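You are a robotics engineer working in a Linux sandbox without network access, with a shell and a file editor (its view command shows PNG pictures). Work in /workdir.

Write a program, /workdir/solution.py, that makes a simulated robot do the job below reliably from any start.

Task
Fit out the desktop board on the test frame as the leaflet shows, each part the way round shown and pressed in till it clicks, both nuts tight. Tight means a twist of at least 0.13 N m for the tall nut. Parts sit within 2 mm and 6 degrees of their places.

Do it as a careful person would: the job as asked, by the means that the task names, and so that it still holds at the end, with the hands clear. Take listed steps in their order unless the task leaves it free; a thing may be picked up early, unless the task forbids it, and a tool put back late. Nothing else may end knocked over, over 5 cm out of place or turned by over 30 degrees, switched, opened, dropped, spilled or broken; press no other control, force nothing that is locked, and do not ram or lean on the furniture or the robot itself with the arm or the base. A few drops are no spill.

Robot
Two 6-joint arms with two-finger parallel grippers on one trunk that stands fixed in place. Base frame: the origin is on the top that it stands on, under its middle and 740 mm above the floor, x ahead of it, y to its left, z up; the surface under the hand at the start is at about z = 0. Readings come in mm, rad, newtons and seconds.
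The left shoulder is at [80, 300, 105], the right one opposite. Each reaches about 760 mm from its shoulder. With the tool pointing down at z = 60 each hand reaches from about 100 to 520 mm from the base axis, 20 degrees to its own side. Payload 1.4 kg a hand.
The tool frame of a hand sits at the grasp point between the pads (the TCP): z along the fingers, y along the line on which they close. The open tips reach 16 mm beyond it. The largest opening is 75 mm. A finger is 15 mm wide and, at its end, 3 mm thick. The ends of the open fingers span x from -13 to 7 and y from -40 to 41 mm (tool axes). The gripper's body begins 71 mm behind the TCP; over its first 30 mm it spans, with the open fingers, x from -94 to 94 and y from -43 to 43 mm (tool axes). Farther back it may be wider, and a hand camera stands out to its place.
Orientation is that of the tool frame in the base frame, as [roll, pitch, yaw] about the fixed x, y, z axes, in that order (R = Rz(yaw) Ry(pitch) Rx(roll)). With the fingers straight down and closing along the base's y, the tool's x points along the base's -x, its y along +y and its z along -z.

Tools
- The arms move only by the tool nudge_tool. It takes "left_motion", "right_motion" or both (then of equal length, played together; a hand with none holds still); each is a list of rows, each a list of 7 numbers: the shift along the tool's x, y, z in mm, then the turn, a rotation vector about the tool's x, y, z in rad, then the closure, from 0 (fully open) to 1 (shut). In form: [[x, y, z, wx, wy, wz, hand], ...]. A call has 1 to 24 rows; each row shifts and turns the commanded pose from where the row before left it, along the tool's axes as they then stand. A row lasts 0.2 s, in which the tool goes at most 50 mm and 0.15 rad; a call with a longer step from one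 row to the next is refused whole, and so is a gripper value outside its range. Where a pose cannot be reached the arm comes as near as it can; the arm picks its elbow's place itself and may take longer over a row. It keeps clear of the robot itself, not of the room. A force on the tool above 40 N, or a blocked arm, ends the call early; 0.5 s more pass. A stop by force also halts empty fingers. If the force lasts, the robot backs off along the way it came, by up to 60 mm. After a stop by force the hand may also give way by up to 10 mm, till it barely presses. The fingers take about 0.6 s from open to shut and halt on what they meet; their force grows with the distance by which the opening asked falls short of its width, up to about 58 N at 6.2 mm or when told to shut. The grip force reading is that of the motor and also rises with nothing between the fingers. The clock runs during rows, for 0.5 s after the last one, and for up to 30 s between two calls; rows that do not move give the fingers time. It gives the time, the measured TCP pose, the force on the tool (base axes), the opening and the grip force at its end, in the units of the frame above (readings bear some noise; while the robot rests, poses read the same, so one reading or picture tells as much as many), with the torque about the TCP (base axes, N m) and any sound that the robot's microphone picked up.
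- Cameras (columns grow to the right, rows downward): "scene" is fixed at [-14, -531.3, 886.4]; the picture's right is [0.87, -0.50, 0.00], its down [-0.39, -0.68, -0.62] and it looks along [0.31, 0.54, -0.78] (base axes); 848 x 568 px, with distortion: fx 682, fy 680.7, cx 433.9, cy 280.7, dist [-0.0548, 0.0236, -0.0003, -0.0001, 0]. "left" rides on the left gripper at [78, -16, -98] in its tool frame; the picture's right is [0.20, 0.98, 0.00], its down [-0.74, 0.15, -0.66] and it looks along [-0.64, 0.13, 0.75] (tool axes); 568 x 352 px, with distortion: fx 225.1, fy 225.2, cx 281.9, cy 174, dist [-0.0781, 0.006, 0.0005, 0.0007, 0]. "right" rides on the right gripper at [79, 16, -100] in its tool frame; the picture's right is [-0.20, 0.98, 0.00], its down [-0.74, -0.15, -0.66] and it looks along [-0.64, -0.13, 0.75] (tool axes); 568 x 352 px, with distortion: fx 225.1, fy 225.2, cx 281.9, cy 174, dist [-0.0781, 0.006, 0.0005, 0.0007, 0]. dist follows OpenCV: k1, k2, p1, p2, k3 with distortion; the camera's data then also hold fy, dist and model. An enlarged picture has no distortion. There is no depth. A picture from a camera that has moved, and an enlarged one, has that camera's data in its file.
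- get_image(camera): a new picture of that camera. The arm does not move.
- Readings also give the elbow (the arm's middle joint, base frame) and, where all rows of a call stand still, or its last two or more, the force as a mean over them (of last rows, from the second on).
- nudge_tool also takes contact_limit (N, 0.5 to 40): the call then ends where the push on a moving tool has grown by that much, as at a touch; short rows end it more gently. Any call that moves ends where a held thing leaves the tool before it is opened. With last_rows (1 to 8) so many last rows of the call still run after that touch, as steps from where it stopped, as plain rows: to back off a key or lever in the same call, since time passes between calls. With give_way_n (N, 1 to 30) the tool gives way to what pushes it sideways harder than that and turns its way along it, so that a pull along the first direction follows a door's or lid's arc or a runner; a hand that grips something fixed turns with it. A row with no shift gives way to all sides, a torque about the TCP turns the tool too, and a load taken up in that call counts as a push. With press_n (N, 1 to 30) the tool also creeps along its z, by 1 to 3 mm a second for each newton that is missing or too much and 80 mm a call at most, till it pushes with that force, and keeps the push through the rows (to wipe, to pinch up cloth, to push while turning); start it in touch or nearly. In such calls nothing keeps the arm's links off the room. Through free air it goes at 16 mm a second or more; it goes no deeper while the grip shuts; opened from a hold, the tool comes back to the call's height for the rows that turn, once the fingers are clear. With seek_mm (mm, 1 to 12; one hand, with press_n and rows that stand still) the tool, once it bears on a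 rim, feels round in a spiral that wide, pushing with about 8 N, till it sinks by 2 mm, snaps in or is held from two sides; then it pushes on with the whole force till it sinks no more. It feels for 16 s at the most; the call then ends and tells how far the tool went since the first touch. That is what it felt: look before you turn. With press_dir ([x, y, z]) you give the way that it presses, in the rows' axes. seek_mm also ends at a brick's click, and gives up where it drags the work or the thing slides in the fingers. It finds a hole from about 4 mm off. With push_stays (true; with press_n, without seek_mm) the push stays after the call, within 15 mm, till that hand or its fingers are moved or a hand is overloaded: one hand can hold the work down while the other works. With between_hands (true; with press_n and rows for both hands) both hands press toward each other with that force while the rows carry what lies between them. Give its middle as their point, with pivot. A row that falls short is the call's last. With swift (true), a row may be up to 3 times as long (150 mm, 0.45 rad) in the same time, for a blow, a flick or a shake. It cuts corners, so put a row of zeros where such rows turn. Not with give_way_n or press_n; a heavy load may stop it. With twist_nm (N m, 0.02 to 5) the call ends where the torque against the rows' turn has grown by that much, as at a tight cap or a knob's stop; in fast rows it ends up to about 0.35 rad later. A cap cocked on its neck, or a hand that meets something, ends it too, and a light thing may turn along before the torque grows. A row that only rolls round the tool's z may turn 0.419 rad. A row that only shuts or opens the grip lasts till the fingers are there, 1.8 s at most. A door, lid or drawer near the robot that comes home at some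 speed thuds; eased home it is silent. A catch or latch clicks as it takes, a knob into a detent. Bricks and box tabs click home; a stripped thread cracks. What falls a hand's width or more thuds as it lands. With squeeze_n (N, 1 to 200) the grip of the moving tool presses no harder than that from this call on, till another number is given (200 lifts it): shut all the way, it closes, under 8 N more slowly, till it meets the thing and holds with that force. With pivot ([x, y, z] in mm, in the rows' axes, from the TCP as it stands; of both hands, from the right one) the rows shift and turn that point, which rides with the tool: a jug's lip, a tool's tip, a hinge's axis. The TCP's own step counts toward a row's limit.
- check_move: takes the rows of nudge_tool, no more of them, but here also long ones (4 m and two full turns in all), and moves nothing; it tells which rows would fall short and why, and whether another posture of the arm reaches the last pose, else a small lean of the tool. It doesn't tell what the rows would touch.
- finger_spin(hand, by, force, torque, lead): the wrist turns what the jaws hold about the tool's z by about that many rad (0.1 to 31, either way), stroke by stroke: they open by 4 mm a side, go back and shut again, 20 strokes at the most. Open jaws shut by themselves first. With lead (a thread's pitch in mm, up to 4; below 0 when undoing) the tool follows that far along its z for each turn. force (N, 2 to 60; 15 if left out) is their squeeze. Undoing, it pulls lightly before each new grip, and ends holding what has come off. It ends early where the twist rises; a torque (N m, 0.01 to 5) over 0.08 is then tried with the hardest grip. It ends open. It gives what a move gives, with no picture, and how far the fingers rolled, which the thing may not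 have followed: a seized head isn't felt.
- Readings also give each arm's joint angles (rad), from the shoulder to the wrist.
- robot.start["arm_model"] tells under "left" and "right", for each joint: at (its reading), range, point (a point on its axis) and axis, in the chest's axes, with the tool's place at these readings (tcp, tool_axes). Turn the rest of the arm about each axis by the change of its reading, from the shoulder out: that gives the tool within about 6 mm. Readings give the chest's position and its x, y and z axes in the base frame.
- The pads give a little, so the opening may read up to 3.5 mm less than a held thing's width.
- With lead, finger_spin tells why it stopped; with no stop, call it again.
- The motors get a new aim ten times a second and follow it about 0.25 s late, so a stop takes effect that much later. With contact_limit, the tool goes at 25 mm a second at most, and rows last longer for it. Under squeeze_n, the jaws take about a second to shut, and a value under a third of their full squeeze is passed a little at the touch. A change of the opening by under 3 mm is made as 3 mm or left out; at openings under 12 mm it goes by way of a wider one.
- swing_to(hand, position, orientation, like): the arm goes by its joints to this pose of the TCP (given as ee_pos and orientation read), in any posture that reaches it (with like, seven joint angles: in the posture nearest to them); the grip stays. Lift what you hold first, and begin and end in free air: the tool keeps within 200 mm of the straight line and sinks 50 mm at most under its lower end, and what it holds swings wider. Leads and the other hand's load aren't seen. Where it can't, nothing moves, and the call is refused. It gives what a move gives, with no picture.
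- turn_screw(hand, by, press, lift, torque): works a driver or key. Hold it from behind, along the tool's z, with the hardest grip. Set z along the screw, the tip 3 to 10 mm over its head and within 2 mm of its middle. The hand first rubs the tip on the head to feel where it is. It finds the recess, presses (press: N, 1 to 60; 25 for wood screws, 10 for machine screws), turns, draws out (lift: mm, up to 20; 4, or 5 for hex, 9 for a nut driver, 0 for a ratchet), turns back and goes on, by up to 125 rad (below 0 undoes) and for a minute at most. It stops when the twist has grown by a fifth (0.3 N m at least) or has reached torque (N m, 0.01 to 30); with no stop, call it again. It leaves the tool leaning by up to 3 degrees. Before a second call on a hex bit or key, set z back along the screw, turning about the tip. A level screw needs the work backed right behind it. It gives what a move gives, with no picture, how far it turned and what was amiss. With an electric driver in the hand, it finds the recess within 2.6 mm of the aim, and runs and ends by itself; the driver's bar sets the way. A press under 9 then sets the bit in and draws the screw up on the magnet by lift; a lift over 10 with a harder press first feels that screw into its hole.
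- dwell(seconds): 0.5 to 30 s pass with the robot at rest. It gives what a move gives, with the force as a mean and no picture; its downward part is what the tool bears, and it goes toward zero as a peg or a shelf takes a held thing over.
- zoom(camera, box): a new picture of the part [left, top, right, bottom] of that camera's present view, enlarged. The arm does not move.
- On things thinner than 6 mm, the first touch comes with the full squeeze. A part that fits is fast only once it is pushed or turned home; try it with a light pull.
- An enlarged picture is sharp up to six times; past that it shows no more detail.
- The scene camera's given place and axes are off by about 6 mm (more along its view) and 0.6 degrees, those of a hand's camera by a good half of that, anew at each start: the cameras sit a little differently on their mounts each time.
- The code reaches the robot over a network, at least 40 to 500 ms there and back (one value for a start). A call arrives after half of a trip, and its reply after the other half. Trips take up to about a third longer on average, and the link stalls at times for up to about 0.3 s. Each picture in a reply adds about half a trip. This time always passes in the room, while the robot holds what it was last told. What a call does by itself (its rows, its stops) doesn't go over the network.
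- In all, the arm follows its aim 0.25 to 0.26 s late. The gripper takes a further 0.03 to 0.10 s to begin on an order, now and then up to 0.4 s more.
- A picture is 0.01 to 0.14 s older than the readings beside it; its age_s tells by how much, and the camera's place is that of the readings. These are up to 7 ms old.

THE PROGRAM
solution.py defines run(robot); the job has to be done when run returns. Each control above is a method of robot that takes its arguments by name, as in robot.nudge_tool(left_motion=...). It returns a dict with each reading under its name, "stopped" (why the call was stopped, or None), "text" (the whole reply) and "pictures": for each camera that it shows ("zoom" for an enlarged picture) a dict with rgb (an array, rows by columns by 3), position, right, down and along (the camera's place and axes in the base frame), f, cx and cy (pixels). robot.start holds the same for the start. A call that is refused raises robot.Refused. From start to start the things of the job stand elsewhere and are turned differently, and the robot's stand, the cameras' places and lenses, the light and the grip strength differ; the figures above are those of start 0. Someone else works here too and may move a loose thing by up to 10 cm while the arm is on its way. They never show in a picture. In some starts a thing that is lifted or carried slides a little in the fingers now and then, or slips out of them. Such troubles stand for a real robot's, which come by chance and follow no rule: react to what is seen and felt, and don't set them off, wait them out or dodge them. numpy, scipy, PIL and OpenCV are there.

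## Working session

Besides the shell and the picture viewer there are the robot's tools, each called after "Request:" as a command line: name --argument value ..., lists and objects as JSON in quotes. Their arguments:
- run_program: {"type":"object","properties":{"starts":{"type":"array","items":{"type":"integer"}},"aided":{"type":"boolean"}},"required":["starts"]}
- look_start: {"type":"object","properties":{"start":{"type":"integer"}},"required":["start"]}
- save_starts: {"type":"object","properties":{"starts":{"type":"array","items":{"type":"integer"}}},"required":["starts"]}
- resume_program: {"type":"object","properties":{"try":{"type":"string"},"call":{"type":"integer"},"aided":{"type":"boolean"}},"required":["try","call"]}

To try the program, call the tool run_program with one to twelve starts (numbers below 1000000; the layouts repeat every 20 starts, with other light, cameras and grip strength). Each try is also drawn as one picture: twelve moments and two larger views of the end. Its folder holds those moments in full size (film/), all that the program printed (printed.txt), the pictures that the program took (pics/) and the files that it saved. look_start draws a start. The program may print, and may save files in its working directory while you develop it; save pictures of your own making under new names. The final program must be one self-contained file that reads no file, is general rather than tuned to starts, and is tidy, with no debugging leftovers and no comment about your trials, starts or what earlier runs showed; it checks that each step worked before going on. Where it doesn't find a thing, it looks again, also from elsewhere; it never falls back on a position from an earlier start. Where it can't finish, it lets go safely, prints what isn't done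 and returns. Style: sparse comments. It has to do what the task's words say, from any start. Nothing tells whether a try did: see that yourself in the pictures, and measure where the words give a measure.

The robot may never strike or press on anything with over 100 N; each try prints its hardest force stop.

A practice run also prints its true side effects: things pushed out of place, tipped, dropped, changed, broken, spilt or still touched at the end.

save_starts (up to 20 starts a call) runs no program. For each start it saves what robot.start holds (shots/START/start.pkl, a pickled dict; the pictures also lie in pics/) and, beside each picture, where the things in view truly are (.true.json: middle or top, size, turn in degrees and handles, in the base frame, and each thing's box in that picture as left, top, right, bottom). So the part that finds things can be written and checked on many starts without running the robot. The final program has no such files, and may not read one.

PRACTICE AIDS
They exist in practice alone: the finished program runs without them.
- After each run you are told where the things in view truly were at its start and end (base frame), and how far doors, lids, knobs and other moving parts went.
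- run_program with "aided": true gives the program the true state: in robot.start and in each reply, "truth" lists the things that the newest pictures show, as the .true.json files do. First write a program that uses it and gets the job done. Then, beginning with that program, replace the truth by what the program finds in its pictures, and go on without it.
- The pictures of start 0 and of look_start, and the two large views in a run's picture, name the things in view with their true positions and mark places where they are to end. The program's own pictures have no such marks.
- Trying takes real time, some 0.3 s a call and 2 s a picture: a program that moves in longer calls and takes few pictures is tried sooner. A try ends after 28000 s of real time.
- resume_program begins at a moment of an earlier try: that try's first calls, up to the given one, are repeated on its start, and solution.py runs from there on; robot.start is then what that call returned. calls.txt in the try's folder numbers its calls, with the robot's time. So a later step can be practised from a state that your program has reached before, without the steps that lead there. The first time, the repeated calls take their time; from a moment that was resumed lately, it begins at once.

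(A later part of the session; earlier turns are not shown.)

```bash
cd /workdir; cat src/b_models.py src/d_vision.py
```

```text
# ---------------------------------------------------------------- models
# The world frame sits on the middle of the board's top, with the robot's axes. Millimetres throughout.

TABLE_Z, MAT_Z = -29.5, -21.5
BLUE, GREEN, MAT, PINK = (.27, .43, .66), (.33, .58, .36), (.45, .64, .51), (.9, .68, .72)
RED, ORANGE, YELLOW, GOLD = (.85, .28, .24), (.9, .6, .2), (.95, .75, .2), (.85, .75, .42)
WHITE, CREAM, STEEL, GREY = (.9, .88, .85), (.88, .85, .72), (.75, .73, .7), (.62, .62, .63)
SLATE, BROWN, DARK, BLACK = (.47, .46, .45), (.4, .3, .22), (.27, .27, .28), (.14, .14, .14)
CORNERS = list(itertools.product((-1, 1), repeat=2))
CPU_X, CPU_Y, STUD_Y = 8, -18, (-58, 22)
MAT_X, MAT_SIZE = -10, (280, 760)


def board_model():
    solids = prism(rounded(0, 0, 170, 202, 3), -1.6, 0, BLUE, round_=True)
    solids += prism(rounded(0, 0, 200, 236, 7.5), -18.2, -10.7, GREY, round_=True)
    solids += box(CPU_X, CPU_Y, 43.8, 43.8, 0, 4, DARK) + box(CPU_X, CPU_Y, 31, 31, 4, 4.05, GOLD)
    for u, v in CORNERS:
        solids += wall(0, CPU_X + u * 10.1, CPU_X + u * 21.9, CPU_Y + v * 19, CPU_Y + v * 21.9, 4, 6.6, 1.2, DARK)
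        solids += wall(1, CPU_Y + v * 10.1, CPU_Y + v * 21.9, CPU_X + u * 19, CPU_X + u * 21.9, 4, 6.6, 1.2, DARK)
        solids += rod(80 * u, 96 * v, 5.3, 0, 0.6, STEEL, 12)
    solids += prism([(-22, 12), (-12.8, 12), (-22, 2.8)], 0, 0.05, ORANGE) + box(30, -80.5, 10, 3, 0, 0.05, ORANGE)
    for y in STUD_Y:
        solids += rod(CPU_X, y, 7, 0, 7.5, STEEL, 12, faint=True) + rod(CPU_X, y, 4, 7.5, 18.7, STEEL, 12)
        solids += taper(ring(CPU_X, y, 4, 12), ring(CPU_X, y, 2.2, 12), 18.7, 19.9, STEEL)
    for x in -46, -71:
        solids += box(x, -24, 1.8, 133.4, 0, 1, DARK, faint=True)
        for s in -1, 1:
            solids += wall(1, -90.7, 42.7, x + s * 0.9, x + s * 3.5, 0, 7.45, 1.2, WHITE)
            solids += wall(0, x - 3.45, x + 3.45, s * 66.7 - 24, s * 72.85 - 24, 0, 17.1, 2.7, CREAM)
    for *size, height, colour in ((8, 66, 89.4, 7.2, 85, 1.95, 9.6, ORANGE), (38, 92, 29.5, 7.2, 24.5, 1.95, 9.6, WHITE),
                                  (68, 25, 8.55, 14.5, 4.6, 10.5, 9.1, CREAM), (30, -90, 56, 14, 51.3, 9.4, 11.05, WHITE),
                                  (68, -38, 8.6, 16, 5.3, 12.7, 12.5, (.5, .55, .6))):
        solids += pocket(*size, 0, height, 1.2, colour) + box(*size[:2], *size[4:], 0, 2, DARK, faint=True)
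    solids += box(-52, 84, 22, 22, 0, 4.45, WHITE)
    for y in range(-44, 7, 10):
        solids += box(44, y, 7.6, 7.6, 0, 5.5, SLATE)
    for x, y in (52, 44), (42, 44), (72, -6), (56, -68), (46, -68):
        solids += rod(x, y, 6.5, 0, 7.55, (.5, .58, .7), 12, top=WHITE)
    for x, y in (53.2, 16.9), (28.6, 41.6), (-69.8, 86.3), (70.7, 79.1):
        solids += box(x, y, 7.1, 7.1, 0, 0.8, DARK)
    return solids


def bench_model():
    """The mat with the test frame's foot and the holders."""
    solids = prism(rounded(MAT_X, 0, *MAT_SIZE, 8), TABLE_Z, MAT_Z, BROWN, top=MAT, round_=True)
    solids += box(0, 0, 208, 246, MAT_Z, -17.5, DARK, faint=True)
    for u, v in CORNERS:
        solids += box(91 * u, 123 * v, 33, 8, MAT_Z, -12, DARK, faint=True)
    for *size, top in ((15, 250, 19.4, 145.6, 8.2, 133.9, -8.4), (-35, 250, 19.4, 145.6, 8.2, 133.9, -8.4),
                       (60, -315, 63.5, 21.5, 51.4, 9.3, -13), (-70, -315, 17.3, 24.7, 5.3, 12.5, -12.5),
                       (-70, -245, 16.6, 22.5, 4.6, 10.6, -14.5)):
        solids += pocket(*size, MAT_Z, top, 0.5, PINK)
    for *size, top in ((20, -180, 96, 14, -14.5), (10, -187, 50, 7.5, -8.3), (60, -250, 37, 14, -14.5),
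                       (-95, 175, 24, 24, -13.5)):
        solids += box(*size, MAT_Z, top, PINK, faint=True)
    for y in 250, 305:
        solids += rod(-95, y, 3.3, MAT_Z, -9.5, STEEL, 12)
    return solids + box(-137.2, 317, 14.1, 82, MAT_Z, MAT_Z + 0.05, CREAM, faint=True)


def room_model():
    """The table, and the space behind the mat where the leaflet stands."""
    return (block(-600, 600, -900, 900, TABLE_Z - 200, TABLE_Z, SLATE, faint=True),
            slab([(150, TABLE_Z), (600, TABLE_Z), (600, 250), (240, 250)], -900, 900, WHITE, faint=True))


def stand_model():
    """The robot's own fixed parts, in its base frame."""
    solids = rod(15, 0, 150, 0, 90, GREY, 8, faint=True) + rod(15, 0, 80, 90, 900, GREY, 8, faint=True)
    for y in -300, 300:
        solids += box(60, y, 76, 205, 0, 22, DARK, faint=True) + rod(60, y, 100, 22, 135, DARK, 8, faint=True)
    return solids


FINGER = ((16, 6, -4.6, 0, 2.6), (8, 6.5, -12.2, 0, 3.9), (-2, 6.5, -20.8, 0.1, 5.55), (-14, 6.5, -31.9, 0.95, 8.15),
          (-28, 6.5, -44.1, 1.7, 14.15), (-42, 6.5, -62.7, 2.85, 19.9), (-52, 6.5, -95, 3, 25), (-67, 6.5, -95, 3, 25))
TIP = FINGER[0][0]


def finger_model(side, opening, sweep=0.0):
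    cuts = [[(x, side * (opening / 2 + y), z)
             for x, y in ((front, inner), (back, inner), (back, outer + sweep), (front, outer + sweep))]
            for z, front, back, inner, outer in FINGER]
    return sum((loft(a, b, BLACK, faint=b[0][2] < -42) for a, b in zip(cuts, cuts[1:])), [])


def body_model(side):
    y = 16 * side
    return (block(-95, 14, -47, 47, -86, -59, BLACK, faint=True) + rod(-44, 0, 62, -145, -86, BLACK, 8, faint=True)
            + block(-97, -73, -22, 22, -112, -86, BLACK, faint=True)
            + block(-15, 75, min(y, 0) - 6, max(y, 0) + 6, -122, -108, BLACK, faint=True)
            + block(73, 105, y - 16, y + 16, -127, -91, BLACK, faint=True))


@lru_cache(maxsize=256)
def hand_model(side, opening, own=False, slack=0.0):
    """A gripper in its tool frame, with the room it takes to open by slack; for its own camera, without the camera."""
    return Shape(finger_model(-1, opening, slack / 2) + finger_model(1, opening, slack / 2)
                 + body_model(side)[:1 if own else None])


def finger_cloud():
    finger = Shape(finger_model(1, 0))
    return np.vstack([P[(P[:, 2] > z0) & (P[:, 2] <= z1)] for P, z0, z1 in (
        (finger.cloud(2.5), 4, 99), (finger.cloud(5), -25, 4), (finger.cloud(11), -99, -25))])


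BOARD, BENCH, STAND = Shape(board_model()), Shape(bench_model()), Shape(stand_model())
TABLE, BACKDROP = map(Shape, room_model())
FIXTURES, HOLDERS = Shape(BOARD.solids + BENCH.solids), Shape(BENCH.solids[1:])
FINGER_CLOUD, BODY_CLOUD = finger_cloud(), {side: Shape(body_model(side)).cloud(14) for side in (-1, 1)}
HERE = np.eye(4)


def hand_cloud(side, opening):
    finger = FINGER_CLOUD + opening / 2 * EY
    return np.vstack([finger, finger * [1, -1, 1], BODY_CLOUD[side]])


def ground(x, y):
    on_mat = (abs(x - MAT_X) < MAT_SIZE[0] / 2) & (abs(y) < MAT_SIZE[1] / 2)
    return np.select([(abs(x) < 87) & (abs(y) < 103), (abs(x) < 102) & (abs(y) < 120), on_mat], [2, -8, MAT_Z], TABLE_Z)


# ---------------------------------------------------------------- vision

POSE_NOISE = np.repeat([0.4, 0.002], 3)


def shading(normals):
    return 0.68 + 0.32 * normals[:, 2:]


class Camera:
    """A pinhole camera at pose C."""

    def __init__(self, C, f, size=(568, 352), c=None):
        self.C, self.f, self.size = C, f, np.array(size, float)
        self.c = self.size / 2 if c is None else np.array(c, float)

    def pixels(self, P):
        return P[..., :2] / np.maximum(P[..., 2:], 1.0) * self.f + self.c

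    def project(self, P):
        return self.pixels(app(inv(self.C), P))

    def inside(self, uv, margin=0.0):
        return np.all((uv >= margin) & (uv <= self.size - 1 - margin), -1)

    def cast(self, uv, scene):
        """For each pixel the depth, the index in the scene, the colour and the normal of what it shows."""
        rays = np.c_[(uv - self.c) / self.f, np.ones(len(uv))]
        depth, which = np.full(len(uv), 1e5), np.full(len(uv), -1)
        colour, normal = np.full((len(uv), 3), np.nan), np.zeros((len(uv), 3))
        if not len(uv):
            return depth, which, colour, normal
        first, last = uv.min(0), uv.max(0)
        for k, (shape, T) in enumerate(scene):
            M = inv(self.C) @ T
            P = app(M, shape.V)
            corners = self.pixels(P)
            low, high = np.minimum.reduceat(corners, shape.starts), np.maximum.reduceat(corners, shape.starts)
            shown = np.all((low <= last) & (high >= first), 1) & (np.maximum.reduceat(P[:, 2], shape.starts) > 1)
            N = shape.N @ M[:3, :3].T
            D = shape.D + N @ M[:3, 3]
            for s in np.flatnonzero(shown):
                f0, f1 = shape.spans[s][2:]
                i = np.flatnonzero((uv[:, 0] >= low[s, 0]) & (uv[:, 0] <= high[s, 0])
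                                   & (uv[:, 1] >= low[s, 1]) & (uv[:, 1] <= high[s, 1]))
                if not len(i):
                    continue
                slope = rays[i] @ N[f0:f1].T
                t = D[f0:f1] / np.where(slope == 0, 1e-12, slope)
                entry = np.where(slope < 0, t, -1e9)
                face, near = entry.argmax(1), entry.max(1)
                hit = (near <= np.where(slope >= 0, t, 1e9).min(1)) & (near > 0) & (near < depth[i] + 1e-4)
                i, face = i[hit], face[hit] + f0
                depth[i], which[i], colour[i] = near[hit], k, shape.colours[face]
                normal[i] = shape.N[face] @ T[:3, :3].T
        return depth, which, colour * shading(normal), normal


class View(Camera):
    """An undistorted picture. Views of one stand share the error of their pose, whose spread is doubt."""

    def __init__(self, picture, C, gain=1.0):
        rgb = np.ascontiguousarray(picture["rgb"])
        super().__init__(C, float(picture["f"]), rgb.shape[1::-1], (picture["cx"], picture["cy"]))
        if picture.get("dist") is not None:
            K = np.array([[self.f, 0, self.c[0]], [0, self.f, self.c[1]], [0, 0, 1]])
            rgb = cv2.undistort(rgb, K, np.array(picture["dist"], float))
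        self.rgb = cv2.GaussianBlur(rgb.astype(np.float32) * np.float32(gain / 255), (0, 0), 0.7)
        self.stand, self.doubt, self.rough = object(), np.diag(POSE_NOISE * 1.5), C
        self.own, self.others = [], []

    def hidden_by(self):
        return [(shape, self.C @ T) for shape, T in self.own] + self.others

    def read(self, uv):
        uv = np.asarray(uv, np.float32)
        flat = uv.reshape(-1, 2)
        padded = np.resize(flat, (len(flat) // 512 + 1, 512, 2))
        out = cv2.remap(self.rgb, padded, None, cv2.INTER_LINEAR, borderMode=cv2.BORDER_REPLICATE)
        return out.reshape(-1, 3)[:len(flat)].reshape(*uv.shape[:-1], 3)


class Edges:
    """Points on the visible edges of the first thing in a scene, and the picture's edges near them."""

    def __init__(self, view, scene, spacing=5.0, most=900):
        shape, T = scene[0]
        self.view, M = view, inv(view.C) @ T
        front = (shape.N @ inv(M)[:3, 3] > shape.D)[shape.faces].sum(1)
        P = app(M, shape.V)
        e = np.flatnonzero((front > 0) & ~(shape.smooth & (front == 2)) & (P[shape.E, 2].min(1) > 20))
        ends = view.pixels(P)[shape.E[e]]
        run = ends[:, 1] - ends[:, 0]
        length = np.linalg.norm(run, axis=1)
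        count = np.minimum(length / spacing + np.arange(len(e)) * 0.618 % 1, 600).astype(int)
        k = np.repeat(np.arange(len(e)), count)
        t = (np.arange(len(k)) - np.repeat(np.cumsum(count) - count, count) + 0.5) / count[k]
        ab = shape.E[e[k]]
        X = shape.V[ab[:, 0]] * (1 - t[:, None]) + shape.V[ab[:, 1]] * t[:, None]
        Q = app(M, X)
        uv, n = view.pixels(Q), run[k][:, ::-1] * [1, -1] / length[k, None]
        i = np.flatnonzero(view.inside(uv, 4))
        if len(i) > 2 * most:
            i = i[np.linspace(0, len(i) - 1, 2 * most).astype(int)]
        m = len(i)
        depth, which, colour, normal = view.cast(np.vstack([uv[i], uv[i] + 1.2 * n[i], uv[i] - 1.2 * n[i]]), scene)
        z, a, b = Q[i, 2], slice(m, 2 * m), slice(2 * m, 3 * m)
        contrast = colour[a] - colour[b]
        strength = np.nan_to_num(np.linalg.norm(contrast, axis=1), nan=0.25)
        crease = np.sum(normal[a] * normal[b], 1) < 0.85
        jump = abs(depth[a] - depth[b]) > 2.5
        covered = ((which[a] > 0) & (depth[a] < z - 2)) | ((which[b] > 0) & (depth[b] < z - 2))
        keep = (depth[:m] > z - 0.15) & ~covered & ((which[a] == 0) | (which[b] == 0))
        keep &= (strength > 0.03) | crease | jump
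        i = i[keep]
        self.X, self.uv, self.n, self.ends, self.t = X[i], uv[i], n[i], ab[i], t[i]
        self.contrast = np.nan_to_num(contrast[keep]) * (not shape.shiny)
        self.weight = np.clip(0.25 + 2.5 * strength[keep], 0, 1)
        self.scale = view.f / max(float(np.median(z)) if m else 1e3, 1.0)

    def rate(self, g, i=slice(None)):
        """How well colour gradients g (points by candidates by 3) pass for these edges, from 0 to 1."""
        size = np.linalg.norm(g, axis=-1) + 1e-6
        want = np.linalg.norm(self.contrast[i], axis=1)[:, None] + 1e-6
        agree = np.einsum("ikc,ic->ik", g, self.contrast[i]) / size / want
        sure = np.clip((want - 0.1) / 0.3, 0, 0.9)
        return size / (size + 0.03 + 0.08 * want) * (1 - sure + sure * np.clip(agree, 0, 1))

    def search(self, reach):
        reach = int(np.clip(np.ceil(reach), 3, 80))
        s = np.arange(-reach - 2, reach + 3.0)
        line, along = self.uv[:, None] + s[:, None] * self.n[:, None], self.n[:, None, ::-1] * [1.3, -1.3]
        profile = (self.view.read(line - along) + self.view.read(line) + self.view.read(line + along)) / 3
        g = profile[:, 2:] - profile[:, :-2]
        size = np.linalg.norm(g, axis=2)
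        a, b, c = size[:, :-2], size[:, 1:-1], size[:, 2:]
        score = np.where((b > a) & (b >= c) & (b > 0.018) & self.view.inside(line[:, 2:-2], 1),
                         self.rate(g[:, 1:-1]), 0)
        offset = s[2:-2] + np.clip(0.5 * (a - c) / np.minimum(a - 2 * b + c, -1e-9), -0.5, 0.5)
        best = np.argsort(-score * np.exp(-0.5 * (offset / reach) ** 2), 1)[:, :4]
        self.score = np.take_along_axis(score, best, 1)
        self.aims = np.sum(self.uv * self.n, 1)[:, None] + np.take_along_axis(offset, best, 1)
        return self

    def pull(self, M, blur):
        """Weighted misfits in pixels at the camera-from-thing pose M, and their slopes for a small step of M."""
        Q = app(M, self.X)
        miss = np.sum(self.view.pixels(Q) * self.n, 1)[:, None] - self.aims
        like = self.score ** 2 * np.exp(-0.5 * (miss / blur) ** 2)
        total = like.sum(1)
        g = np.c_[self.n, -np.sum(self.n * Q[:, :2], 1) / Q[:, 2]] * (self.view.f / Q[:, 2:]) @ M[:3, :3]
        return (np.sum(like * miss, 1) / (total + 1e-12), self.weight * total / (total + 0.04),
                np.c_[g, np.cross(self.X, g)])

    def match(self, M, blur=1.3):
        """The weight of the points that lie on an edge of the picture, and that of all."""
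        miss = np.sum(self.view.pixels(app(M, self.X)) * self.n, 1)[:, None] - self.aims
        hit = np.max(np.minimum(self.score / 0.55, 1) * np.exp(-0.5 * (miss / blur) ** 2), 1, initial=0)
        return np.array([hit @ self.weight, self.weight.sum()])

    def slide(self, reach):
        """The shift in the picture, of up to reach pixels, that puts most points on edges."""
        if len(self.X) < 10:
            return np.zeros(2)
        i = np.linspace(0, len(self.X) - 1, min(len(self.X), 260)).astype(int)
        stride = max(1.0, reach / 16)
        grid = np.arange(-reach, reach + 0.1, stride)
        moves = np.stack(np.meshgrid(grid, grid), -1).reshape(-1, 2)
        at, n = self.uv[i, None] + moves, self.n[i, None] * max(1.0, 0.7 * stride)
        fit = self.rate(self.view.read(at + n) - self.view.read(at - n), i) * self.view.inside(at)
        total = self.weight[i] @ fit ** 2
        return moves[np.argmax(total * (1 - 0.06 * np.sum(moves ** 2, 1) / reach ** 2))]


def solve(edges, relative, x, blurs):
    """Gauss-Newton: the values x, of unit spread, for which relative(x) lays the edges on the pictures."""
    for blur in blurs:
        now = relative(x)
        moved = np.array([relative(x + 1e-4 * d) for d in np.eye(len(x))])
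        H, b = np.eye(len(x)), x.copy()
        for k, (e, M) in enumerate(zip(edges, now)):
            if len(e.X):
                D = inv(M) @ moved[:, k]
                px = max(blur * e.scale, 0.9)
                miss, weight, J = e.pull(M, px)
                J = J @ np.c_[D[:, :3, 3], D[:, 2, 1], D[:, 0, 2], D[:, 1, 0]].T / 1e-4
                weight = weight / (1.2 + 0.6 * px) ** 2
                H, b = H + J.T @ (J * weight[:, None]), b + J.T @ (miss * weight)
        x = x - np.linalg.solve(H, b)
    return x, np.linalg.inv(H)


def stages(start, end=0.25):
    """Blurs in mm, from coarse to fine."""
    return np.geomspace(max(start, end), end, 2 + int(np.log(max(start / end, 1)) / np.log(1.9)))


def share(matches):
    hit, total = np.sum([np.zeros(2), *matches], 0)
    return hit / (total + 3)


def fit_camera(view, doubt, blur, scene):
    """Moves a view so that the fixtures lie on its picture. Gives the share of edges met, and the covariance."""
    start, x = view.C, np.zeros(6)
    for b in stages(blur, 0.3):
        edges = Edges(view, [(FIXTURES, HERE)] + scene + view.hidden_by())
        x, covariance = solve([edges.search(2.5 * b * edges.scale)], lambda x: [inv(start @ step(doubt @ x))], x,
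                              [b, b, 0.8 * b, 0.6 * b])
        view.C = start @ step(doubt @ x)
    return share([edges.match(inv(view.C))]), doubt @ covariance @ doubt.T


def greenness(rgb):
    return np.log((rgb[..., 1] + 0.02) / (np.maximum(rgb[..., 0], rgb[..., 2]) + 0.02))


def plane(low, high, cell, z):
    x, y = np.meshgrid(*(np.arange(a, b, cell) for a, b in zip(low, high)), indexing="ij")
    return np.stack([x, y, np.broadcast_to(z, x.shape)], -1)


def find_mat(view):
    """Where the green mat with the test frame on it seems to lie, as a level pose."""
    cell, span = 4.0, np.array([200, 300])
    P = plane(-span - 220, span + 220, cell, MAT_Z)
    uv = view.project(P)
    seen = np.clip((greenness(view.read(uv)) - 0.07) / 0.04, -1, 1) * view.inside(uv)
    best = []
    for yaw in np.radians(np.arange(-18, 19, 2)):
        x, y = np.moveaxis(plane(-span, span, cell, 0) @ rz(yaw), -1, 0)[:2]
        green = (ground(x, y) == MAT_Z) & ((abs(x) > 104) | (abs(y) > 124))
        score = cv2.matchTemplate(seen.astype(np.float32), np.where(green, 1, -0.5).astype(np.float32), cv2.TM_CCORR)
        i = np.unravel_index(score.argmax(), score.shape)
        best.append((score[i], yaw, *(np.array(i) * cell - 220)))
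    _, yaw, x, y = max(best)
    return pose(rz(yaw), (x, y, 0))
```

```bash
cd /workdir; cat dev/full.py dev/hooks.py dev/at.py dev/views.py dev/lg.py dev/br.py dev/nom.py dev/proxy.py dev/fv.py dev/fv2.py; python3 dev/br.py 024
```

```text
import sys,os; sys.path.insert(0,'/workdir/dev')
from hooks import *
import hooks
class Cap(BaseException): pass
def note(*a):
    log('##',*a); print(f'[{hooks.ROBOT.n}]',*[str(x)[:400 if 'Traceback' not in str(x) else 4000] for x in a],file=open('brief.txt','a'))
def patch(cap,attempts,go_on):
    sol.print=lambda *a:note(*a); sol.ATTEMPTS=attempts
    fit=Job.fit
    def fit2(self,part):
        checkpoint(self); t=hooks.ROBOT.t; note('>',part.name)
        try: fit(self,part)
        except Trouble as e:
            if not go_on: raise
            note('FAILED',e); self.clear_hands(); return
        o=part.offset(); note(f'ok {part.name} {o[0]:.1f} {o[1]:.1f} {np.degrees(o[2]):.1f} k{part.clicks} {hooks.ROBOT.t-t:.0f}s')
    Job.fit=fit2
    for owner,name in ((Job,'look_near'),(Job,'look_everywhere'),(Job,'move_aside'),(Handler,'hand_over'),(Handler,'lay_down'),(Fitter,'shove'),(Fitter,'stands'),(Fitter,'poke'),(Job,'withdraw'),(Handler,'grasp'),(Fitter,'hover'),(Handler,'let_go'),(Fitter,'tighten')):
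        def mk(f,name):
            def g(self,*a,**k):
                if name=='withdraw' and isinstance(sys.exc_info()[1],ValueError): note(traceback.format_exc())
                if hooks.ROBOT.n>cap and name in('withdraw','grasp'): raise Cap()
                log('--',name,getattr(a[0],'name','') if a else ''); return f(self,*a,**k)
            return g
        setattr(owner,name,mk(getattr(owner,name),name))
    wrap(Job,'spot',lambda r,dt,self,parts,*a:log('spot',*[f'{p.name[:4]}{f1(p.T[:3,3],0) if p.T is not None else None}+{len(p.guesses)}' for p in parts],f'{dt:.0f}s'))
def end(job):
    print(f'calls {hooks.ROBOT.n} t {hooks.ROBOT.t:.0f} cpu {time.process_time():.0f}', 'undone',[p.name[:4] for p in job.things if not p.done])
def runner(cap=1650,attempts=4,go_on=True):
    def run(robot):
        robot=Log(robot); install(robot); patch(cap,attempts,go_on); jobs=[]
        wrap(Job,'__init__',lambda r,dt,self,*a:jobs.append(self))
        try: sol.run(robot)
        except Cap: note('CAP')
        except Exception:
            note(traceback.format_exc()); print('CRASH')
        end(jobs[0])
    return run
run=runner()
def resume(path,only=None,cap=900,attempts=4,skip=0):
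    def run(robot):
        job=restore(robot,path); patch(cap,attempts,True)
        try:
            for p in [p for p in job.things if not p.done][skip:][:only]: job.fit(p)
            job.clear_hands()
        except Cap: note('CAP')
        except Exception:
            note(traceback.format_exc()); print('CRASH')
        end(job)
    return run
from dbg import *
import os,traceback,builtins
LOG=None; ROBOT=None; NPIC=[0]
def log(*a):
    print(f'[{ROBOT.n} {ROBOT.t:.0f}s]',*a,file=LOG,flush=True)
def f1(v,n=1): return '('+' '.join(f'{x:.{n}f}' for x in v)+')'
def crop(v,shape,T,scene,text=None,size=(426,264),which=(0,1)):
    w=copy.copy(v); s=size[0]/v.size[0]
    w.rgb=cv2.resize(v.rgb,size,interpolation=cv2.INTER_AREA); w.f=v.f*s; w.c=(v.c+.5)*s-.5; w.size=np.array(size,float)
    return draw(w,[(shape,T),(FIXTURES,HERE)]+scene+v.hidden_by(),1,which,text)
def keep(fit,part):
    V=[dict(n=v.n,C=v.C,rough=v.rough,gain=v.arm.gain,stand=v.arm.name if v.stand is v.arm else v.n,side=v.arm.side,own=(v.op,v.own[0][1]),other=(v.op2,v.others[0][1])) for v in fit.views]
    names={id(t.shape):type(t).__name__ for t in RIG.things}
    pickle.dump(dict(n=ROBOT.n,part=type(part).__name__,T=fit.T,views=V,scene=[(names[id(s)],T) for s,T in fit.scene if id(s) in names],held=part.holder and part.holder.name,e=fit.edges,a=fit.anchored),FITS); FITS.flush()
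def save_fit(fit,tag):
    os.makedirs('fits',exist_ok=True)
    mont([crop(v,fit.shape,fit.T,fit.scene,f'{tag} e{fit.edges:.2f} a{fit.anchored:.2f}' if k==0 else None) for k,v in enumerate(fit.views)],f'fits/{ROBOT.n:04d}_{tag}.jpg',len(fit.views),1,['']*9)
def install(robot,pics=True):
    global LOG,ROBOT,FITS
    FITS=open('fits.pkl','wb')
    def snap(v,dt,self,arm,*a,**k):
        global RIG
        RIG=self; v.n=ROBOT.n; v.op=arm.opening; v.op2=arm.other.opening
    wrap(Rig,'snap',snap)
    ROBOT=robot; LOG=open('log.txt','w')
    def sight(fit,dt,self,part,arms,*a,**k):
        s=f'  sight e{fit.edges:.2f} a{fit.anchored:.2f} c{fit.colours:.2f}'
        if part.seat is not None and gap(fit.T,part.seat)[0]<40: s+=' seat'+f1(tw(inv(part.seat)@fit.T))
        if part.holder: s+=' tip'+f1(app(part.grip.G,[-1,0,TIP]))+' z'+f1(part.grip.G[:3,2],2)
        for arm in arms: s+=f' {arm.name[0]}fix'+f1(arm.tool[:3,3]-(inv(arm.fix)@arm.tool)[:3,3])
        log(s,f'{dt:.1f}s')
        keep(fit,part)
        if pics: save_fit(fit,part.name[:4])
    wrap(Handler,'sight',sight)
    def insp(fit,dt,self,part):
        log(f'inspect {part.name} e{fit.edges:.2f} c{fit.colours:.2f} t{fit.trust:.2f} at',f1(fit.T[:3,3]),'z',f1(fit.T[:3,2],2),f'{dt:.1f}s')
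        keep(fit,part)
        if pics: save_fit(fit,'i'+part.name[:4])
    wrap(Handler,'inspect',insp)
    def gs(g): return 'tip'+f1(app(g.G,[-1,0,TIP]),0)+' z'+f1(g.G[:3,2],1)+f' w{g.width}'
    wrap(Planner,'plan',lambda pl,dt,self,part,*a:log('plan',part.name,f'{self.cost:.1f}',pl and [a.name[0]+' '+gs(g) for a,g in pl],f'{dt:.1f}s'))
    def call(rep,dt,self,control,**k):
        if control in('zoom','get_image'): return
        h='left' if 'left_motion' in k or k.get('hand')=='left' else 'right'; arm=getattr(self,h)
        opts={a:b for a,b in k.items() if 'motion' not in a and a not in('press_dir','pivot')}; rows=k.get(h+'_motion')
        extra={a:b for a,b in rep.items() if not a.startswith(('left','right','chest')) and a not in('t','text','pictures','stopped','truth') and not a.startswith('stop')}
        grip=rows and not np.any(np.array(rows)[:,:6])
        if opts or rep['stopped'] or extra or grip: log(f'  {h[0]} {control[:6]} {len(rows or [])} {opts} tip',f1(app(arm.tool,[0,0,TIP])),'F',f1(arm.force,0),f'open {arm.opening:.1f}'+(f' G{rep[h+"_gripper_force"]:.0f}' if arm.closure==1 else ''),(rep['stopped'] or '')[:75],extra or '')
    wrap(Rig,'call',call)
def checkpoint(r):
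    os.makedirs('cp',exist_ok=True); robot=r.robot; r.robot=None
    V=r.first_views; r.first_views=None
    if not os.path.exists('first.pkl'): pickle.dump(V,open('first.pkl','wb'))
    pickle.dump(r,open(f'cp/{ROBOT.n:04d}.pkl','wb')); r.robot=robot; r.first_views=V; log('CP')
def restore(robot,path):
    r=pickle.load(open(path,'rb')); r.robot=Log(robot); install(r.robot)
    r.first_views=pickle.load(open(os.path.dirname(path)+'/../first.pkl','rb'))
    for a in r.arms: a.take(robot.start)
    for p in r.things: p.shape=Shape(type(p).solids,p.shiny)
    return r
"""at.py RUN N...: replays with the run's code from the last checkpoint; dumps the job at each trouble up to call N -> runs/RUN/tr/n.pkl"""
import sys,os,importlib.util,pickle,glob
sys.path.insert(0,'/workdir/dev')
RUN=run=sys.argv[1]; d=f"/workdir/runs/{run}"
spec=importlib.util.spec_from_file_location('sol',f'/workdir/dev/sol_{run[:3]}.py'); sol=importlib.util.module_from_spec(spec); sys.modules['sol']=sol; spec.loader.exec_module(sol)
from dbg import *
os.makedirs(d+'/tr',exist_ok=True); R=records(d+'/calls.pkl')
live=[i for i,r in enumerate(R) if 'refused' not in r[2]]
def before(owner,name,f):
    g=getattr(owner,name)
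    def h(*a,**k): f(*a,**k); return g(*a,**k)
    setattr(owner,name,h)
def dump(job,n):
    robot,V=job.robot,job.first_views; job.robot=job.first_views=None; pickle.dump(job,open(f'{d}/tr/{n:04d}.pkl','wb')); job.robot,job.first_views=robot,V
def count(): return sum(1 for r in R[1:robot.n+1] if 'refused' not in r[2])
def on_trouble(self):
    n=count()
    if n not in done: done.add(n); dump(self,n); print(RUN,n,sys.exc_info()[1])
    if n>=N: raise End('ok')
def on_call(self,*a,**k):
    if count()==N: dump(self,N)
    if count()>N: raise End('ok')
before(Job,'withdraw',on_trouble); before(Rig,'call',on_call)
before(Rig,'route',lambda self,arm,goal:setattr(self,'last_route',(arm.name,arm.q.copy(),goal)))
before(Rig,'play',lambda self,arm,path,**k:setattr(self,'last_play',(arm.name,arm.q.copy(),np.array(path))))
sol.print=lambda *a:None; sol.ATTEMPTS=4; done=set()
for N in map(int,sys.argv[2:]):
    cp=max(f for f in glob.glob(d+'/cp/*.pkl') if int(f[-8:-4])<N); n0=int(cp[-8:-4])
    job=pickle.load(open(cp,'rb')); job.first_views=pickle.load(open(d+'/first.pkl','rb'))
    for p in job.things: p.shape=Shape(type(p).solids,p.shiny)
    robot=Replay.__new__(Replay); robot.R=R; robot.n=live[n0]; robot.t=0; job.robot=robot
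    k=len([f for f in glob.glob(d+'/cp/*.pkl') if f<cp])
    try: job.fit(job.things[k])
    except End as e:
        if str(e)!='ok': print(RUN,N,e)
    except Trouble as e: print(e)
from dbg import *
import os
class Stub:
    class Refused(Exception): pass
    def __init__(s,rep): s.rep=rep
    def zoom(s,**k): return s.rep
    get_image=zoom
def job_at(run,n):
    d=f'/workdir/runs/{run}'; cp=max(f for f in glob.glob(d+'/cp/*.pkl') if int(f[-8:-4])<=n)
    r=pickle.load(open(cp,'rb')); r.current=None; r.__dict__.setdefault('mishaps',[])
    if os.path.exists(d+'/first.pkl'): r.first_views=pickle.load(open(d+'/first.pkl','rb'))
    for p in r.things:
        p.shape=Shape(type(p).solids,p.shiny); p.__dict__.setdefault('planted',p.done); p.__dict__.setdefault('clicks',0)
    return r,records(d+'/calls.pkl')
def views(r,R,a,b,register=True):
    V=[]
    for n in range(1,b+1):
        name,k,rep=R[n]
        if 'left_ee_pos' in rep:
            for arm in r.arms: arm.take(rep)
        if n>=a and name in('zoom','get_image'):
            arm=getattr(r,k['camera']); arm.fix=HERE; r.robot=Stub(dec(rep)); v=r.snap(arm,k.get('box')); v.n=n
            v.ok=r.register(arm,v) if register else None; V.append(v)
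    return V
def state(run,n):
    d=f'/workdir/runs/{run}'; r=pickle.load(open(f'{d}/tr/{n:04d}.pkl','rb'))
    for p in r.things: p.shape=Shape(type(p).solids,p.shiny)
    return r
import sys,glob,re
# lg.py RUN from to [maxcols]: compact log
d=glob.glob(f'/workdir/runs/{sys.argv[1]}')[0]; a=int(sys.argv[2]) if len(sys.argv)>2 else 0; b=int(sys.argv[3]) if len(sys.argv)>3 else 1e9
full=len(sys.argv)>4; n=0; last=None
for l in open(d+'/log.txt'):
    m=re.match(r'\[(\d+) (\d+)s\]\s*(.*)',l)
    if m: n=int(m[1]); t=m[3]
    else: t=l.rstrip()
    t=re.sub(r",? ?'hardest press[^}]*",'',t).replace(' {} ',' ').replace('  {}','')
    if re.match(r'[lr] nudge_ \d+ tip.*open [\d.]+( G\d+)? *$',t) and 'nudge_ 1 ' not in t: continue
    if not a<=n<=b or t=='CP' and not full: continue
    if not full:
        if re.match(r'[lr] nudge_ 1 .*open [\d.]+( G\d+)?\s*$',t): t=t[0]+' jaws '+t.split('open ')[1].strip()
        t=re.sub(r' [\d.]+s$','',t); t=re.sub(r' tip\([^)]*\) z\([^)]*\)','',t) if 'seat' in t else t; t=re.sub(r' [lr]fix\([^)]*\)','',t)
        t=t.replace('sight ','').replace("{'press_n': ",'P').replace('nudge_ ','')
    short=len(t)<28 or t.startswith('e0') and 'seat' not in t
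    if short and not full: print((' | ' if last else f'\n{n} ')+t[:16 if t.startswith('e0') else 99].replace(' a0.00',''),end='')
    else: print(f'\n{n} '+t[:260],end='')
    last=short
print()
import sys,glob,re
for d in sorted(glob.glob(f'/workdir/runs/{sys.argv[1]}*'),key=lambda d:int(d.split('start')[1].split('_')[0])):
    out=[]
    for l in open(d+'/brief.txt'):
        l=l.strip()
        m=re.match(r'\[(\d+)\] > (.*)',l)
        if m: n0=int(m[1]); name=m[2]; continue
        m=re.match(r'\[(\d+)\] ok .* ([\d.-]+) ([\d.-]+) ([\d.-]+) k(\d+) (\d+)s',l)
        if m: out.append(f'{name[:3]}{int(m[1])-n0}'+(f'({m[2]} {m[3]} {m[4]})' if float(m[2])>1.3 or abs(float(m[3]))>1.2 else '')+('' if int(m[5])==(0 if name in('processor','cooler','nut') else 1) else f'k{m[5]}')); continue
        l=re.sub(r'\] [a-z ]+: (the )?','] ',l); out.append('\n  '+l[:130]+' |' )
    print('==',d.split('/')[-1],' '.join(out))
from views import *
class Nom(Arm):
    base=HERE
    def __init__(s,name,rep): s.name=name; s.side=1 if name=='right' else -1; s.take(rep)
    def droop(s,q): return 0*q
def allposes():
    f='/tmp/allposes.pkl'; D=pickle.load(open(f,'rb')) if os.path.exists(f) else {}
    for d in sorted(glob.glob('/workdir/runs/0[2-9][0-9]_*')):
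        if d in D or not os.path.exists(d+'/calls.pkl'): continue
        R=[x for x in records(d+'/calls.pkl') if 'refused' not in x[2]]
        D[d]=[(n,{k:v for k,v in x[2].items() if k.startswith(('left_','right_'))},'other' if 'meet the other arm' in x[2].get('text','') else 'body' if 'would meet' in x[2].get('text','') else '', 'left' if 'left_motion' in x[1] else 'right') for n,x in enumerate(R) if x[0]=='nudge_tool']
    pickle.dump(D,open(f,'wb')); return D
import pickle,cv2,numpy as np,time,glob,copy
class Log:
    """wraps robot, logs every call"""
    def __init__(s,r):
        s.r=r; s.start=r.start; s.Refused=r.Refused; s.f=open('calls.pkl','wb'); s.n=0; s.t=0; s.put(('start',{},r.start))
    def put(s,rec):
        rep=dict(rec[2])
        if rep.get('pictures'): rep['pictures']={k:{**p,'rgb':cv2.imencode('.png',p['rgb'])[1]} for k,p in rep['pictures'].items()}
        pickle.dump((rec[0],rec[1],rep),s.f); s.f.flush()
    def __getattr__(s,name):
        def f(**k):
            try: rep=getattr(s.r,name)(**k)
            except s.Refused as e: s.put((name,k,{'refused':str(e)})); raise
            s.n+=1; s.t=rep.get('t',s.t); s.put((name,k,rep)); return rep
        return f
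def records(path):
    if not path.endswith('.pkl'): path=glob.glob(f'/workdir/runs/{int(path):03d}_*/calls.pkl')[0]
    f=open(path,'rb'); out=[]
    while True:
        try: out.append(pickle.load(f))
        except EOFError: return out
def dec(rep):
    rep=dict(rep)
    if rep.get('pictures'): rep['pictures']={k:{**p,'rgb':cv2.imdecode(p['rgb'],1)} for k,p in rep['pictures'].items()}
    return rep
class End(BaseException): pass
class Replay:
    class Refused(Exception): pass
    def __init__(s,run,upto=None):
        s.R=records(str(run))[:upto]; s.start=dec(s.R[0][2]); s.n=0; s.t=0
    def __getattr__(s,name):
        def f(**k):
            s.n+=1
            if s.n>=len(s.R): raise End('log ends')
            n,a,rep=s.R[s.n]
            if n!=name: raise End(f'diverged at {s.n}: {name} vs {n}')
            if 'refused' in rep: raise s.Refused(rep['refused'])
            s.t=rep.get('t',s.t); return dec(rep)
        return f
class Hybrid:
    """replays a log up to a call, then goes live"""
    def __init__(s,robot,path,upto):
        s.old=Replay(path); s.live=Log(robot); s.upto=upto; s.start=s.old.start; s.Refused=robot.Refused; s.old.Refused=robot.Refused
    n=property(lambda s:s.old.n+s.live.n); t=property(lambda s:s.live.t or s.old.t)
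    def __getattr__(s,name): return getattr(s.old if s.old.n<s.upto else s.live,name)
import sys,glob; sys.path.insert(0,'/workdir/dev')
from mont import *
import os
if os.path.exists('/tmp/a.png'): os.remove('/tmp/a.png')
d=glob.glob(f'/workdir/runs/{sys.argv[1]}*')[0]; tiles=[]
for n in sys.argv[3:]:
    n,*k=n.split(':')
    for f in sorted(glob.glob(f'{d}/fits/{int(n):04d}_*')):
        im=cv2.imread(f); T=[im[:,x:x+426] for x in range(0,im.shape[1],426)]
        tiles+=[(t,f'{n}:{i}') for i,t in enumerate(T) if not k or str(i) in k[0]]
mont([t for t,_ in tiles],'/tmp/a.png',int(sys.argv[2]),1,[l for _,l in tiles])
import sys,glob; sys.path.insert(0,'/workdir/dev')
from refit import *
# fv2.py cols run:call:tiles ... full-res overlays with the present models
tiles=[]
for a in sys.argv[2:]:
    run,n,*k=a.split(':'); d=glob.glob(f'/workdir/runs/{run}')[0]; rec=[r for r in fits(d) if r['n']==int(n)][0]; R=records(d+'/calls.pkl')
    S=[(TABLE,HERE)]+[(SHAPES[q],T) for q,T in rec['scene']]
    for i,v in enumerate(views_of(rec,R)):
        if not k or str(i) in k[0]: tiles.append(crop(v,SHAPES[rec['part']],rec['T'],S,f'{run[4:]}:{n}:{i}',size=(568,351)))
mont(tiles,'/tmp/a.png',int(sys.argv[1]),1,['']*99)
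== 024_start2 pro48 coo55 nut170 nut166 fan69 
  [579] fingers do not shut on the memory stick | 
  [594] fingers do not shut on the memory stick | 
  [666] memory stick is not in its socket | 
  [706] memory stick is not in its socket | 
  [707] FAILED the memory stick could not be fitted | 
  [797] memory stick is not in its socket | 
  [839] memory stick is not in its socket | 
  [878] memory stick is not in its socket | mem181 
  [906] no free way for the left arm | 
  [909] no free way for the left arm | 
  [912] no free way for the left arm | 
  [915] no free way for the left arm | 
  [915] FAILED the power module could not be fitted | boo51 
  [979] beeper is not where it was | 
  [987] beeper is not where it was | 
  [995] beeper is not where it was | 
  [1003] beeper is not where it was | 
  [1004] FAILED the beeper could not be fitted | 
  [1047] no free way for the left arm | 
  [1098] graphics card does not line up with its socket | gra127(1.5 -0.6 1.6) tes44(1.5 0.1 1.1) 
  [1180] Not done: memory stick, power module, beeper. |
== 024_start3 
  [168] processor has to be gripped anew | 
  [172] no hand can pick the processor up | 
  [176] no hand can pick the processor up | 
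  [180] no hand can pick the processor up | 
  [180] FAILED the processor could not be fitted | coo49 
  [272] an arm is in the way | nut196 
  [556] an arm is in the way | 
  [564] an arm is in the way | nut318 fan50 mem83(1.1 2.1 0.4) 
  [919] memory stick is not seen at its socket | mem165 pow70 boo70 bee81 gra61 tes87 
  [1414] Not done: processor. |
== 024_start5 
  [164] processor has to be gripped anew | 
  [192] no hand can pick the processor up | 
  [196] no hand can pick the processor up | 
  [200] no hand can pick the processor up | 
  [200] FAILED the processor could not be fitted | coo45 
  [310] nudge_tool was refused: row 1 steps farther than a row can; nothing moved | 
  [370] nudge_tool was refused: row 1 steps farther than a row can; nothing moved | nut197 
  [461] no hand can pick the nut up | nut193 fan40 mem95 mem83(0.4 1.9 1.1) 
  [872] no free way for the right arm | 
  [875] no free way for the right arm | 
  [878] no free way for the right arm | 
  [881] no free way for the right arm | 
  [881] FAILED the power module could not be fitted | 
  [934] boot stick has shifted in the fingers | 
  [994] boot stick has shifted in the fingers | 
  [1083] boot stick has to be gripped anew | boo288 
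  [1244] right arm cannot go straight there | bee171 gra62 tes82 
  [1492] Not done: processor, power module. |
== 024_start6 pro58 coo55 
  [189] no free way for the right arm | 
  [192] no free way for the right arm | 
  [195] no free way for the right arm | 
  [198] no free way for the right arm | 
  [198] FAILED the nut could not be fitted | nut179 
  [506] fan does not enter its socket | 
  [596] fan does not enter its socket | 
  [686] fan does not enter its socket | 
  [776] fan does not enter its socket | 
  [776] FAILED the fan could not be fitted | mem87(2.1 -0.0 3.6) mem83(1.9 -0.3 2.9) pow79 boo40 bee76 
  [1175] no free way for the right arm | gra63 tes54 
  [1267] Not done: nut, fan. |
== 024_start7 
  [110] processor has shifted in the fingers | 
  [173] processor has slipped out of the fingers | pro170 coo50 nut181 nut168 fan75 
  [739] memory stick is not in its socket | mem80(1.6 0.6 2.8) mem119(2.0 0.0 5.6) pow106 boo45 bee150 gra81 tes49(1.5 0.0 1.1) 
  [1334] The board is fitted out. |
== 024_start8 pro78 coo40 nut181 nut148 fan75 
  [664] memory stick is not in its socket | mem94 mem63 
  [767] right arm fell short | pow71 boo56 bee70 gra65 tes69(1.6 0.0 1.3) 
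  [1072] The board is fitted out. |
== 024_start9 pro38 coo55 
  [170] no free way for the right arm | 
  [173] no free way for the right arm | nut163 nut146 fan102 mem139(1.5 -0.5 2.1) mem93(1.8 0.0 3.1) pow84 boo45 
  [979] an arm is in the way | bee107 gra91 tes59(1.5 -0.2 1.0) 
  [1185] The board is fitted out. |
== 024_start11 pro48 coo81 
  [281] nudge_tool was refused: row 1 steps farther than a row can; nothing moved | nut208 nut259 fan55 
  [722] fingers do not shut on the memory stick | mem167(1.6 0.4 0.6) mem93 pow80 boo58 bee98 gra73 tes72 
  [1354] The board is fitted out. |
== 024_start16 pro48 coo50 nut178 
  [343] an arm is in the way | 
  [359] nut has slipped out of the fingers | nut196 fan46 
  [661] memory stick is not in its socket | mem110 mem88(1.7 0.0 1.7) 
  [810] power module has shifted in the fingers | pow124 boo44 
  [977] beeper is not seen in the hand | bee109 gra66 tes38(1.5 -0.3 1.3) 
  [1158] The board is fitted out. |
== 024_start19 
  [64] an arm is in the way | pro90 coo55 
  [236] an arm is in the way | 
  [244] an arm is in the way | 
  [273] an arm is in the way | 
  [281] an arm is in the way | 
  [281] FAILED the nut could not be fitted | nut154 fan69 mem101 mem88(1.9 0.4 2.8) pow59 boo60 
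  [936] beeper is not to be found | 
  [1039] beeper is not to be found | 
  [1141] beeper is not to be found | 
  [1244] beeper is not to be found | 
  [1244] FAILED the beeper could not be fitted | 
  [1281] graphics card has shifted in the fingers | 
  [1310] no free way for the left arm | 
  [1311] no free way for the left arm | 
  [1312] no free way for the left arm | 
  [1312] FAILED the graphics card could not be fitted | 
  [1316] an arm is in the way | 
  [1319] an arm is in the way | 
  [1322] an arm is in the way | tes51 
  [1368] Not done: nut, beeper, graphics card. |
```

```bash
cd /workdir; python3 dev/lg.py 024_start3 58 181 | cut -c1-230
```

```text
60 spot proc(-95 175 -13)+3 cool(65 196 -22)+2 nut(-62 389 -25)+3 nut(72 -315 -13)+3 fan(113 347 -22)+3 memo(17 250 -21)+3 memo(-35 250 -21)+1 powe(-133 -306 -16)+3 boot(-70 -315 -22)+1 beep(-149 -31 -18)+3 grap(-155 -171 -22)+3 t
60 ## > processor
64 inspect processor e0.80 c0.65 t0.80 at (-94.3 175.9 -13.3) z (-0.01 -0.01 1.00)
64 plan processor 0.1 ['l tip(0 0 -1) z(0.0 0.0 -1.0) w37.5']
64 -- grasp processor | l jaws 53.5 | e0.80 c0.7 | e0.81 c0.7 | l jaws 37.0 G8 | l jaws 36.5 G46 | e0.89 c0.6
74 plan processor 3.2 ['l tip(0 -1 -2) z(-0.0 -0.0 -1.0) w37.5', 'r tip(0 0 2) z(0.0 0.0 1.0) w37.5', 'l tip(0 0 -1) z(0.0 0.0 -1.0) w37.5']
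74 -- hand_over processor | r jaws 49.7 | e0.85 c0.6 | e0.85 c0.7 | r jaws 36.7 G13 | r jaws 36.2 G49 | l jaws 50.5 | e0.91 c0.6
88 plan processor 1.7 ['r tip(-0 -0 3) z(-0.0 -0.0 1.0) w37.5', 'l tip(0 0 -1) z(0.0 0.0 -1.0) w37.5']
88 -- hand_over processor | l jaws 50.5 | e0.89 c0.6 | e0.89 c0.7 | l jaws 37.0 G12 | l jaws 36.5 G48 | r jaws 50.2 | e0.79 c0.5
103 plan processor 3.3 ['l tip(1 -0 -2) z(0.0 0.0 -1.0) w37.5', 'r tip(0 0 2) z(0.0 0.0 1.0) w37.5', 'l tip(0 0 -1) z(0.0 0.0 -1.0) w37.5']
103 -- hand_over processor | r jaws 50.2 | e0.85 c0.6 | e0.84 c0.7 | r jaws 37.0 G8 | r jaws 36.2 G50 | l jaws 50.5 | e0.94 c0.6
118 plan processor 1.7 ['r tip(-0 0 3) z(-0.0 0.0 1.0) w37.5', 'l tip(0 0 -1) z(0.0 0.0 -1.0) w37.5']
118 -- hand_over processor | l jaws 50.5 | e0.88 c0.7 | e0.87 c0.7 | l jaws 37.3 G8 | l jaws 36.5 G47 | r jaws 50.2 | e0.79 c0.5
133 plan processor 3.3 ['l tip(0 -1 -2) z(0.0 -0.0 -1.0) w37.5', 'r tip(0 0 2) z(0.0 0.0 1.0) w37.5', 'l tip(0 0 -1) z(0.0 0.0 -1.0) w37.5']
133 -- hand_over processor | r jaws 50.2 | e0.84 c0.6 | e0.84 c0.7 | r jaws 36.7 G12 | r jaws 36.2 G50 | l jaws 50.5 | e0.93 c0.6
148 plan processor 1.7 ['r tip(-0 -1 2) z(0.0 0.0 1.0) w37.5', 'l tip(0 0 -1) z(0.0 0.0 -1.0) w37.5']
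148 -- hand_over processor | l jaws 50.5 | e0.88 c0.6 | e0.89 c0.7 | l jaws 37.0 G10 | l jaws 36.5 G47 | r jaws 50.2 | e0.81 c0.5 | -- lay_down processor
163 plan processor 0.4 ['l tip(0 0 -1) z(0.0 0.0 -1.0) w37.5']
166 -- let_go processor | l jaws 53.5
168 ## processor: the processor has to be gripped anew
168 -- withdraw 
172 inspect processor e0.89 c0.67 t0.89 at (-129.3 226.9 -21.2) z (-0.00 0.01 1.00)
172 plan processor inf None | -- move_aside processor
172 ## processor: no hand can pick the processor up
172 -- withdraw 
176 inspect processor e0.90 c0.69 t0.90 at (-129.0 227.4 -21.7) z (-0.00 0.00 1.00)
176 plan processor inf None | -- move_aside processor
176 ## processor: no hand can pick the processor up
176 -- withdraw 
180 inspect processor e0.91 c0.63 t0.91 at (-128.1 227.6 -21.9) z (-0.00 0.00 1.00)
180 plan processor inf None | -- move_aside processor
180 ## processor: no hand can pick the processor up
180 -- withdraw 
180 ## FAILED the processor could not be fitted
180 -- withdraw  | ## > cooler
```

```bash
cd /workdir; python3 dev/lg.py 024_start5 58 201 | cut -c1-230
```

```text
60 inspect processor e0.77 c0.69 t0.77 at (-94.5 175.8 -14.1) z (-0.01 -0.00 1.00)
60 plan processor 0.1 ['l tip(0 0 -1) z(0.0 0.0 -1.0) w37.5']
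60 -- grasp processor | l jaws 53.6 | e0.81 c0.7 | e0.82 c0.6 | l jaws 37.1 G11 | l jaws 36.4 G54 | e0.89 c0.4
70 plan processor 3.3 ['l tip(-0 -0 -3) z(-0.0 0.0 -1.0) w37.5', 'r tip(0 0 2) z(0.0 0.0 1.0) w37.5', 'l tip(0 0 -1) z(0.0 0.0 -1.0) w37.5']
70 -- hand_over processor | r jaws 50.1 | e0.84 c0.6 | e0.84 c0.6 | r jaws 36.8 G12 | r jaws 36.3 G54 | l jaws 50.4 | e0.92 c0.6
84 plan processor 1.7 ['r tip(0 -0 1) z(0.0 0.0 1.0) w37.5', 'l tip(0 0 -1) z(0.0 0.0 -1.0) w37.5']
84 -- hand_over processor | l jaws 50.4 | e0.88 c0.6 | e0.86 c0.7 | l jaws 37.1 G12 | l jaws 36.4 G53 | r jaws 50.3 | e0.80 c0.5
99 plan processor 3.3 ['l tip(-0 -0 -2) z(0.0 0.0 -1.0) w37.5', 'r tip(0 0 2) z(0.0 0.0 1.0) w37.5', 'l tip(0 0 -1) z(0.0 0.0 -1.0) w37.5']
99 -- hand_over processor | r jaws 50.3 | e0.84 c0.6 | e0.85 c0.6 | r jaws 36.7 G13 | r jaws 36.3 G54 | l jaws 50.4 | e0.93 c0.6
114 plan processor 1.7 ['r tip(0 1 2) z(0.0 0.0 1.0) w37.5', 'l tip(0 0 -1) z(0.0 0.0 -1.0) w37.5']
114 -- hand_over processor | l jaws 50.4 | e0.87 c0.6 | e0.89 c0.7 | l jaws 37.1 G12 | l jaws 36.4 G54 | r jaws 50.3 | e0.81 c0.5
129 plan processor 3.3 ['l tip(2 -0 -2) z(0.0 0.0 -1.0) w37.5', 'r tip(0 0 2) z(0.0 0.0 1.0) w37.5', 'l tip(0 0 -1) z(0.0 0.0 -1.0) w37.5']
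129 -- hand_over processor | r jaws 50.3 | e0.84 c0.6 | e0.84 c0.6 | r jaws 36.7 G13 | r jaws 36.1 G56 | l jaws 50.4 | e0.92 c0.6
144 plan processor 1.7 ['r tip(0 1 2) z(-0.0 0.0 1.0) w37.5', 'l tip(0 0 -1) z(0.0 0.0 -1.0) w37.5']
144 -- hand_over processor | l jaws 50.4 | e0.88 c0.6 | e0.86 c0.7 | l jaws 37.1 G11 | l jaws 36.4 G53 | r jaws 50.2 | e0.80 c0.5 | -- lay_down processor
159 plan processor 0.4 ['l tip(0 0 -1) z(0.0 0.0 -1.0) w37.5']
162 -- let_go processor | l jaws 53.4
164 ## processor: the processor has to be gripped anew
164 -- withdraw 
169 inspect processor e0.84 c0.69 t0.84 at (-133.2 -253.5 -21.1) z (0.00 0.00 1.00)
169 plan processor inf None | -- move_aside processor
173 inspect graphics card e0.80 c0.65 t0.80 at (-171.9 -110.8 -20.4) z (0.99 -0.15 -0.01)
173 -- move_aside graphics card | -- grasp graphics card | r jaws 58.2 | e0.89 a0.80 c0.7 | e0.88 a0.76 c0.6 | r jaws 42.8 G11 | r jaws 42.2 G55 | e0.87 c0.7 | -- lay_down graphics card
183 plan graphics card 2.1 ['r tip(-28 -2 35) z(0.0 1.0 0.0) w42.7', 'l tip(0 -5 41) z(0.0 0.0 -1.0) w11.5']
186 -- let_go graphics card | r jaws 58.2
192 inspect processor e0.83 c0.73 t0.83 at (-131.6 -253.3 -22.6) z (-0.01 0.00 1.00)
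192 plan processor inf None | -- move_aside processor
192 ## processor: no hand can pick the processor up
192 -- withdraw 
196 inspect processor e0.88 c0.66 t0.88 at (-132.4 -254.1 -21.1) z (-0.00 0.00 1.00)
196 plan processor inf None | -- move_aside processor
196 ## processor: no hand can pick the processor up
196 -- withdraw 
200 inspect processor e0.88 c0.66 t0.88 at (-132.6 -254.2 -21.0) z (-0.00 0.00 1.00)
200 plan processor inf None | -- move_aside processor
200 ## processor: no hand can pick the processor up
200 -- withdraw 
200 ## FAILED the processor could not be fitted
200 -- withdraw  | ## > cooler
```

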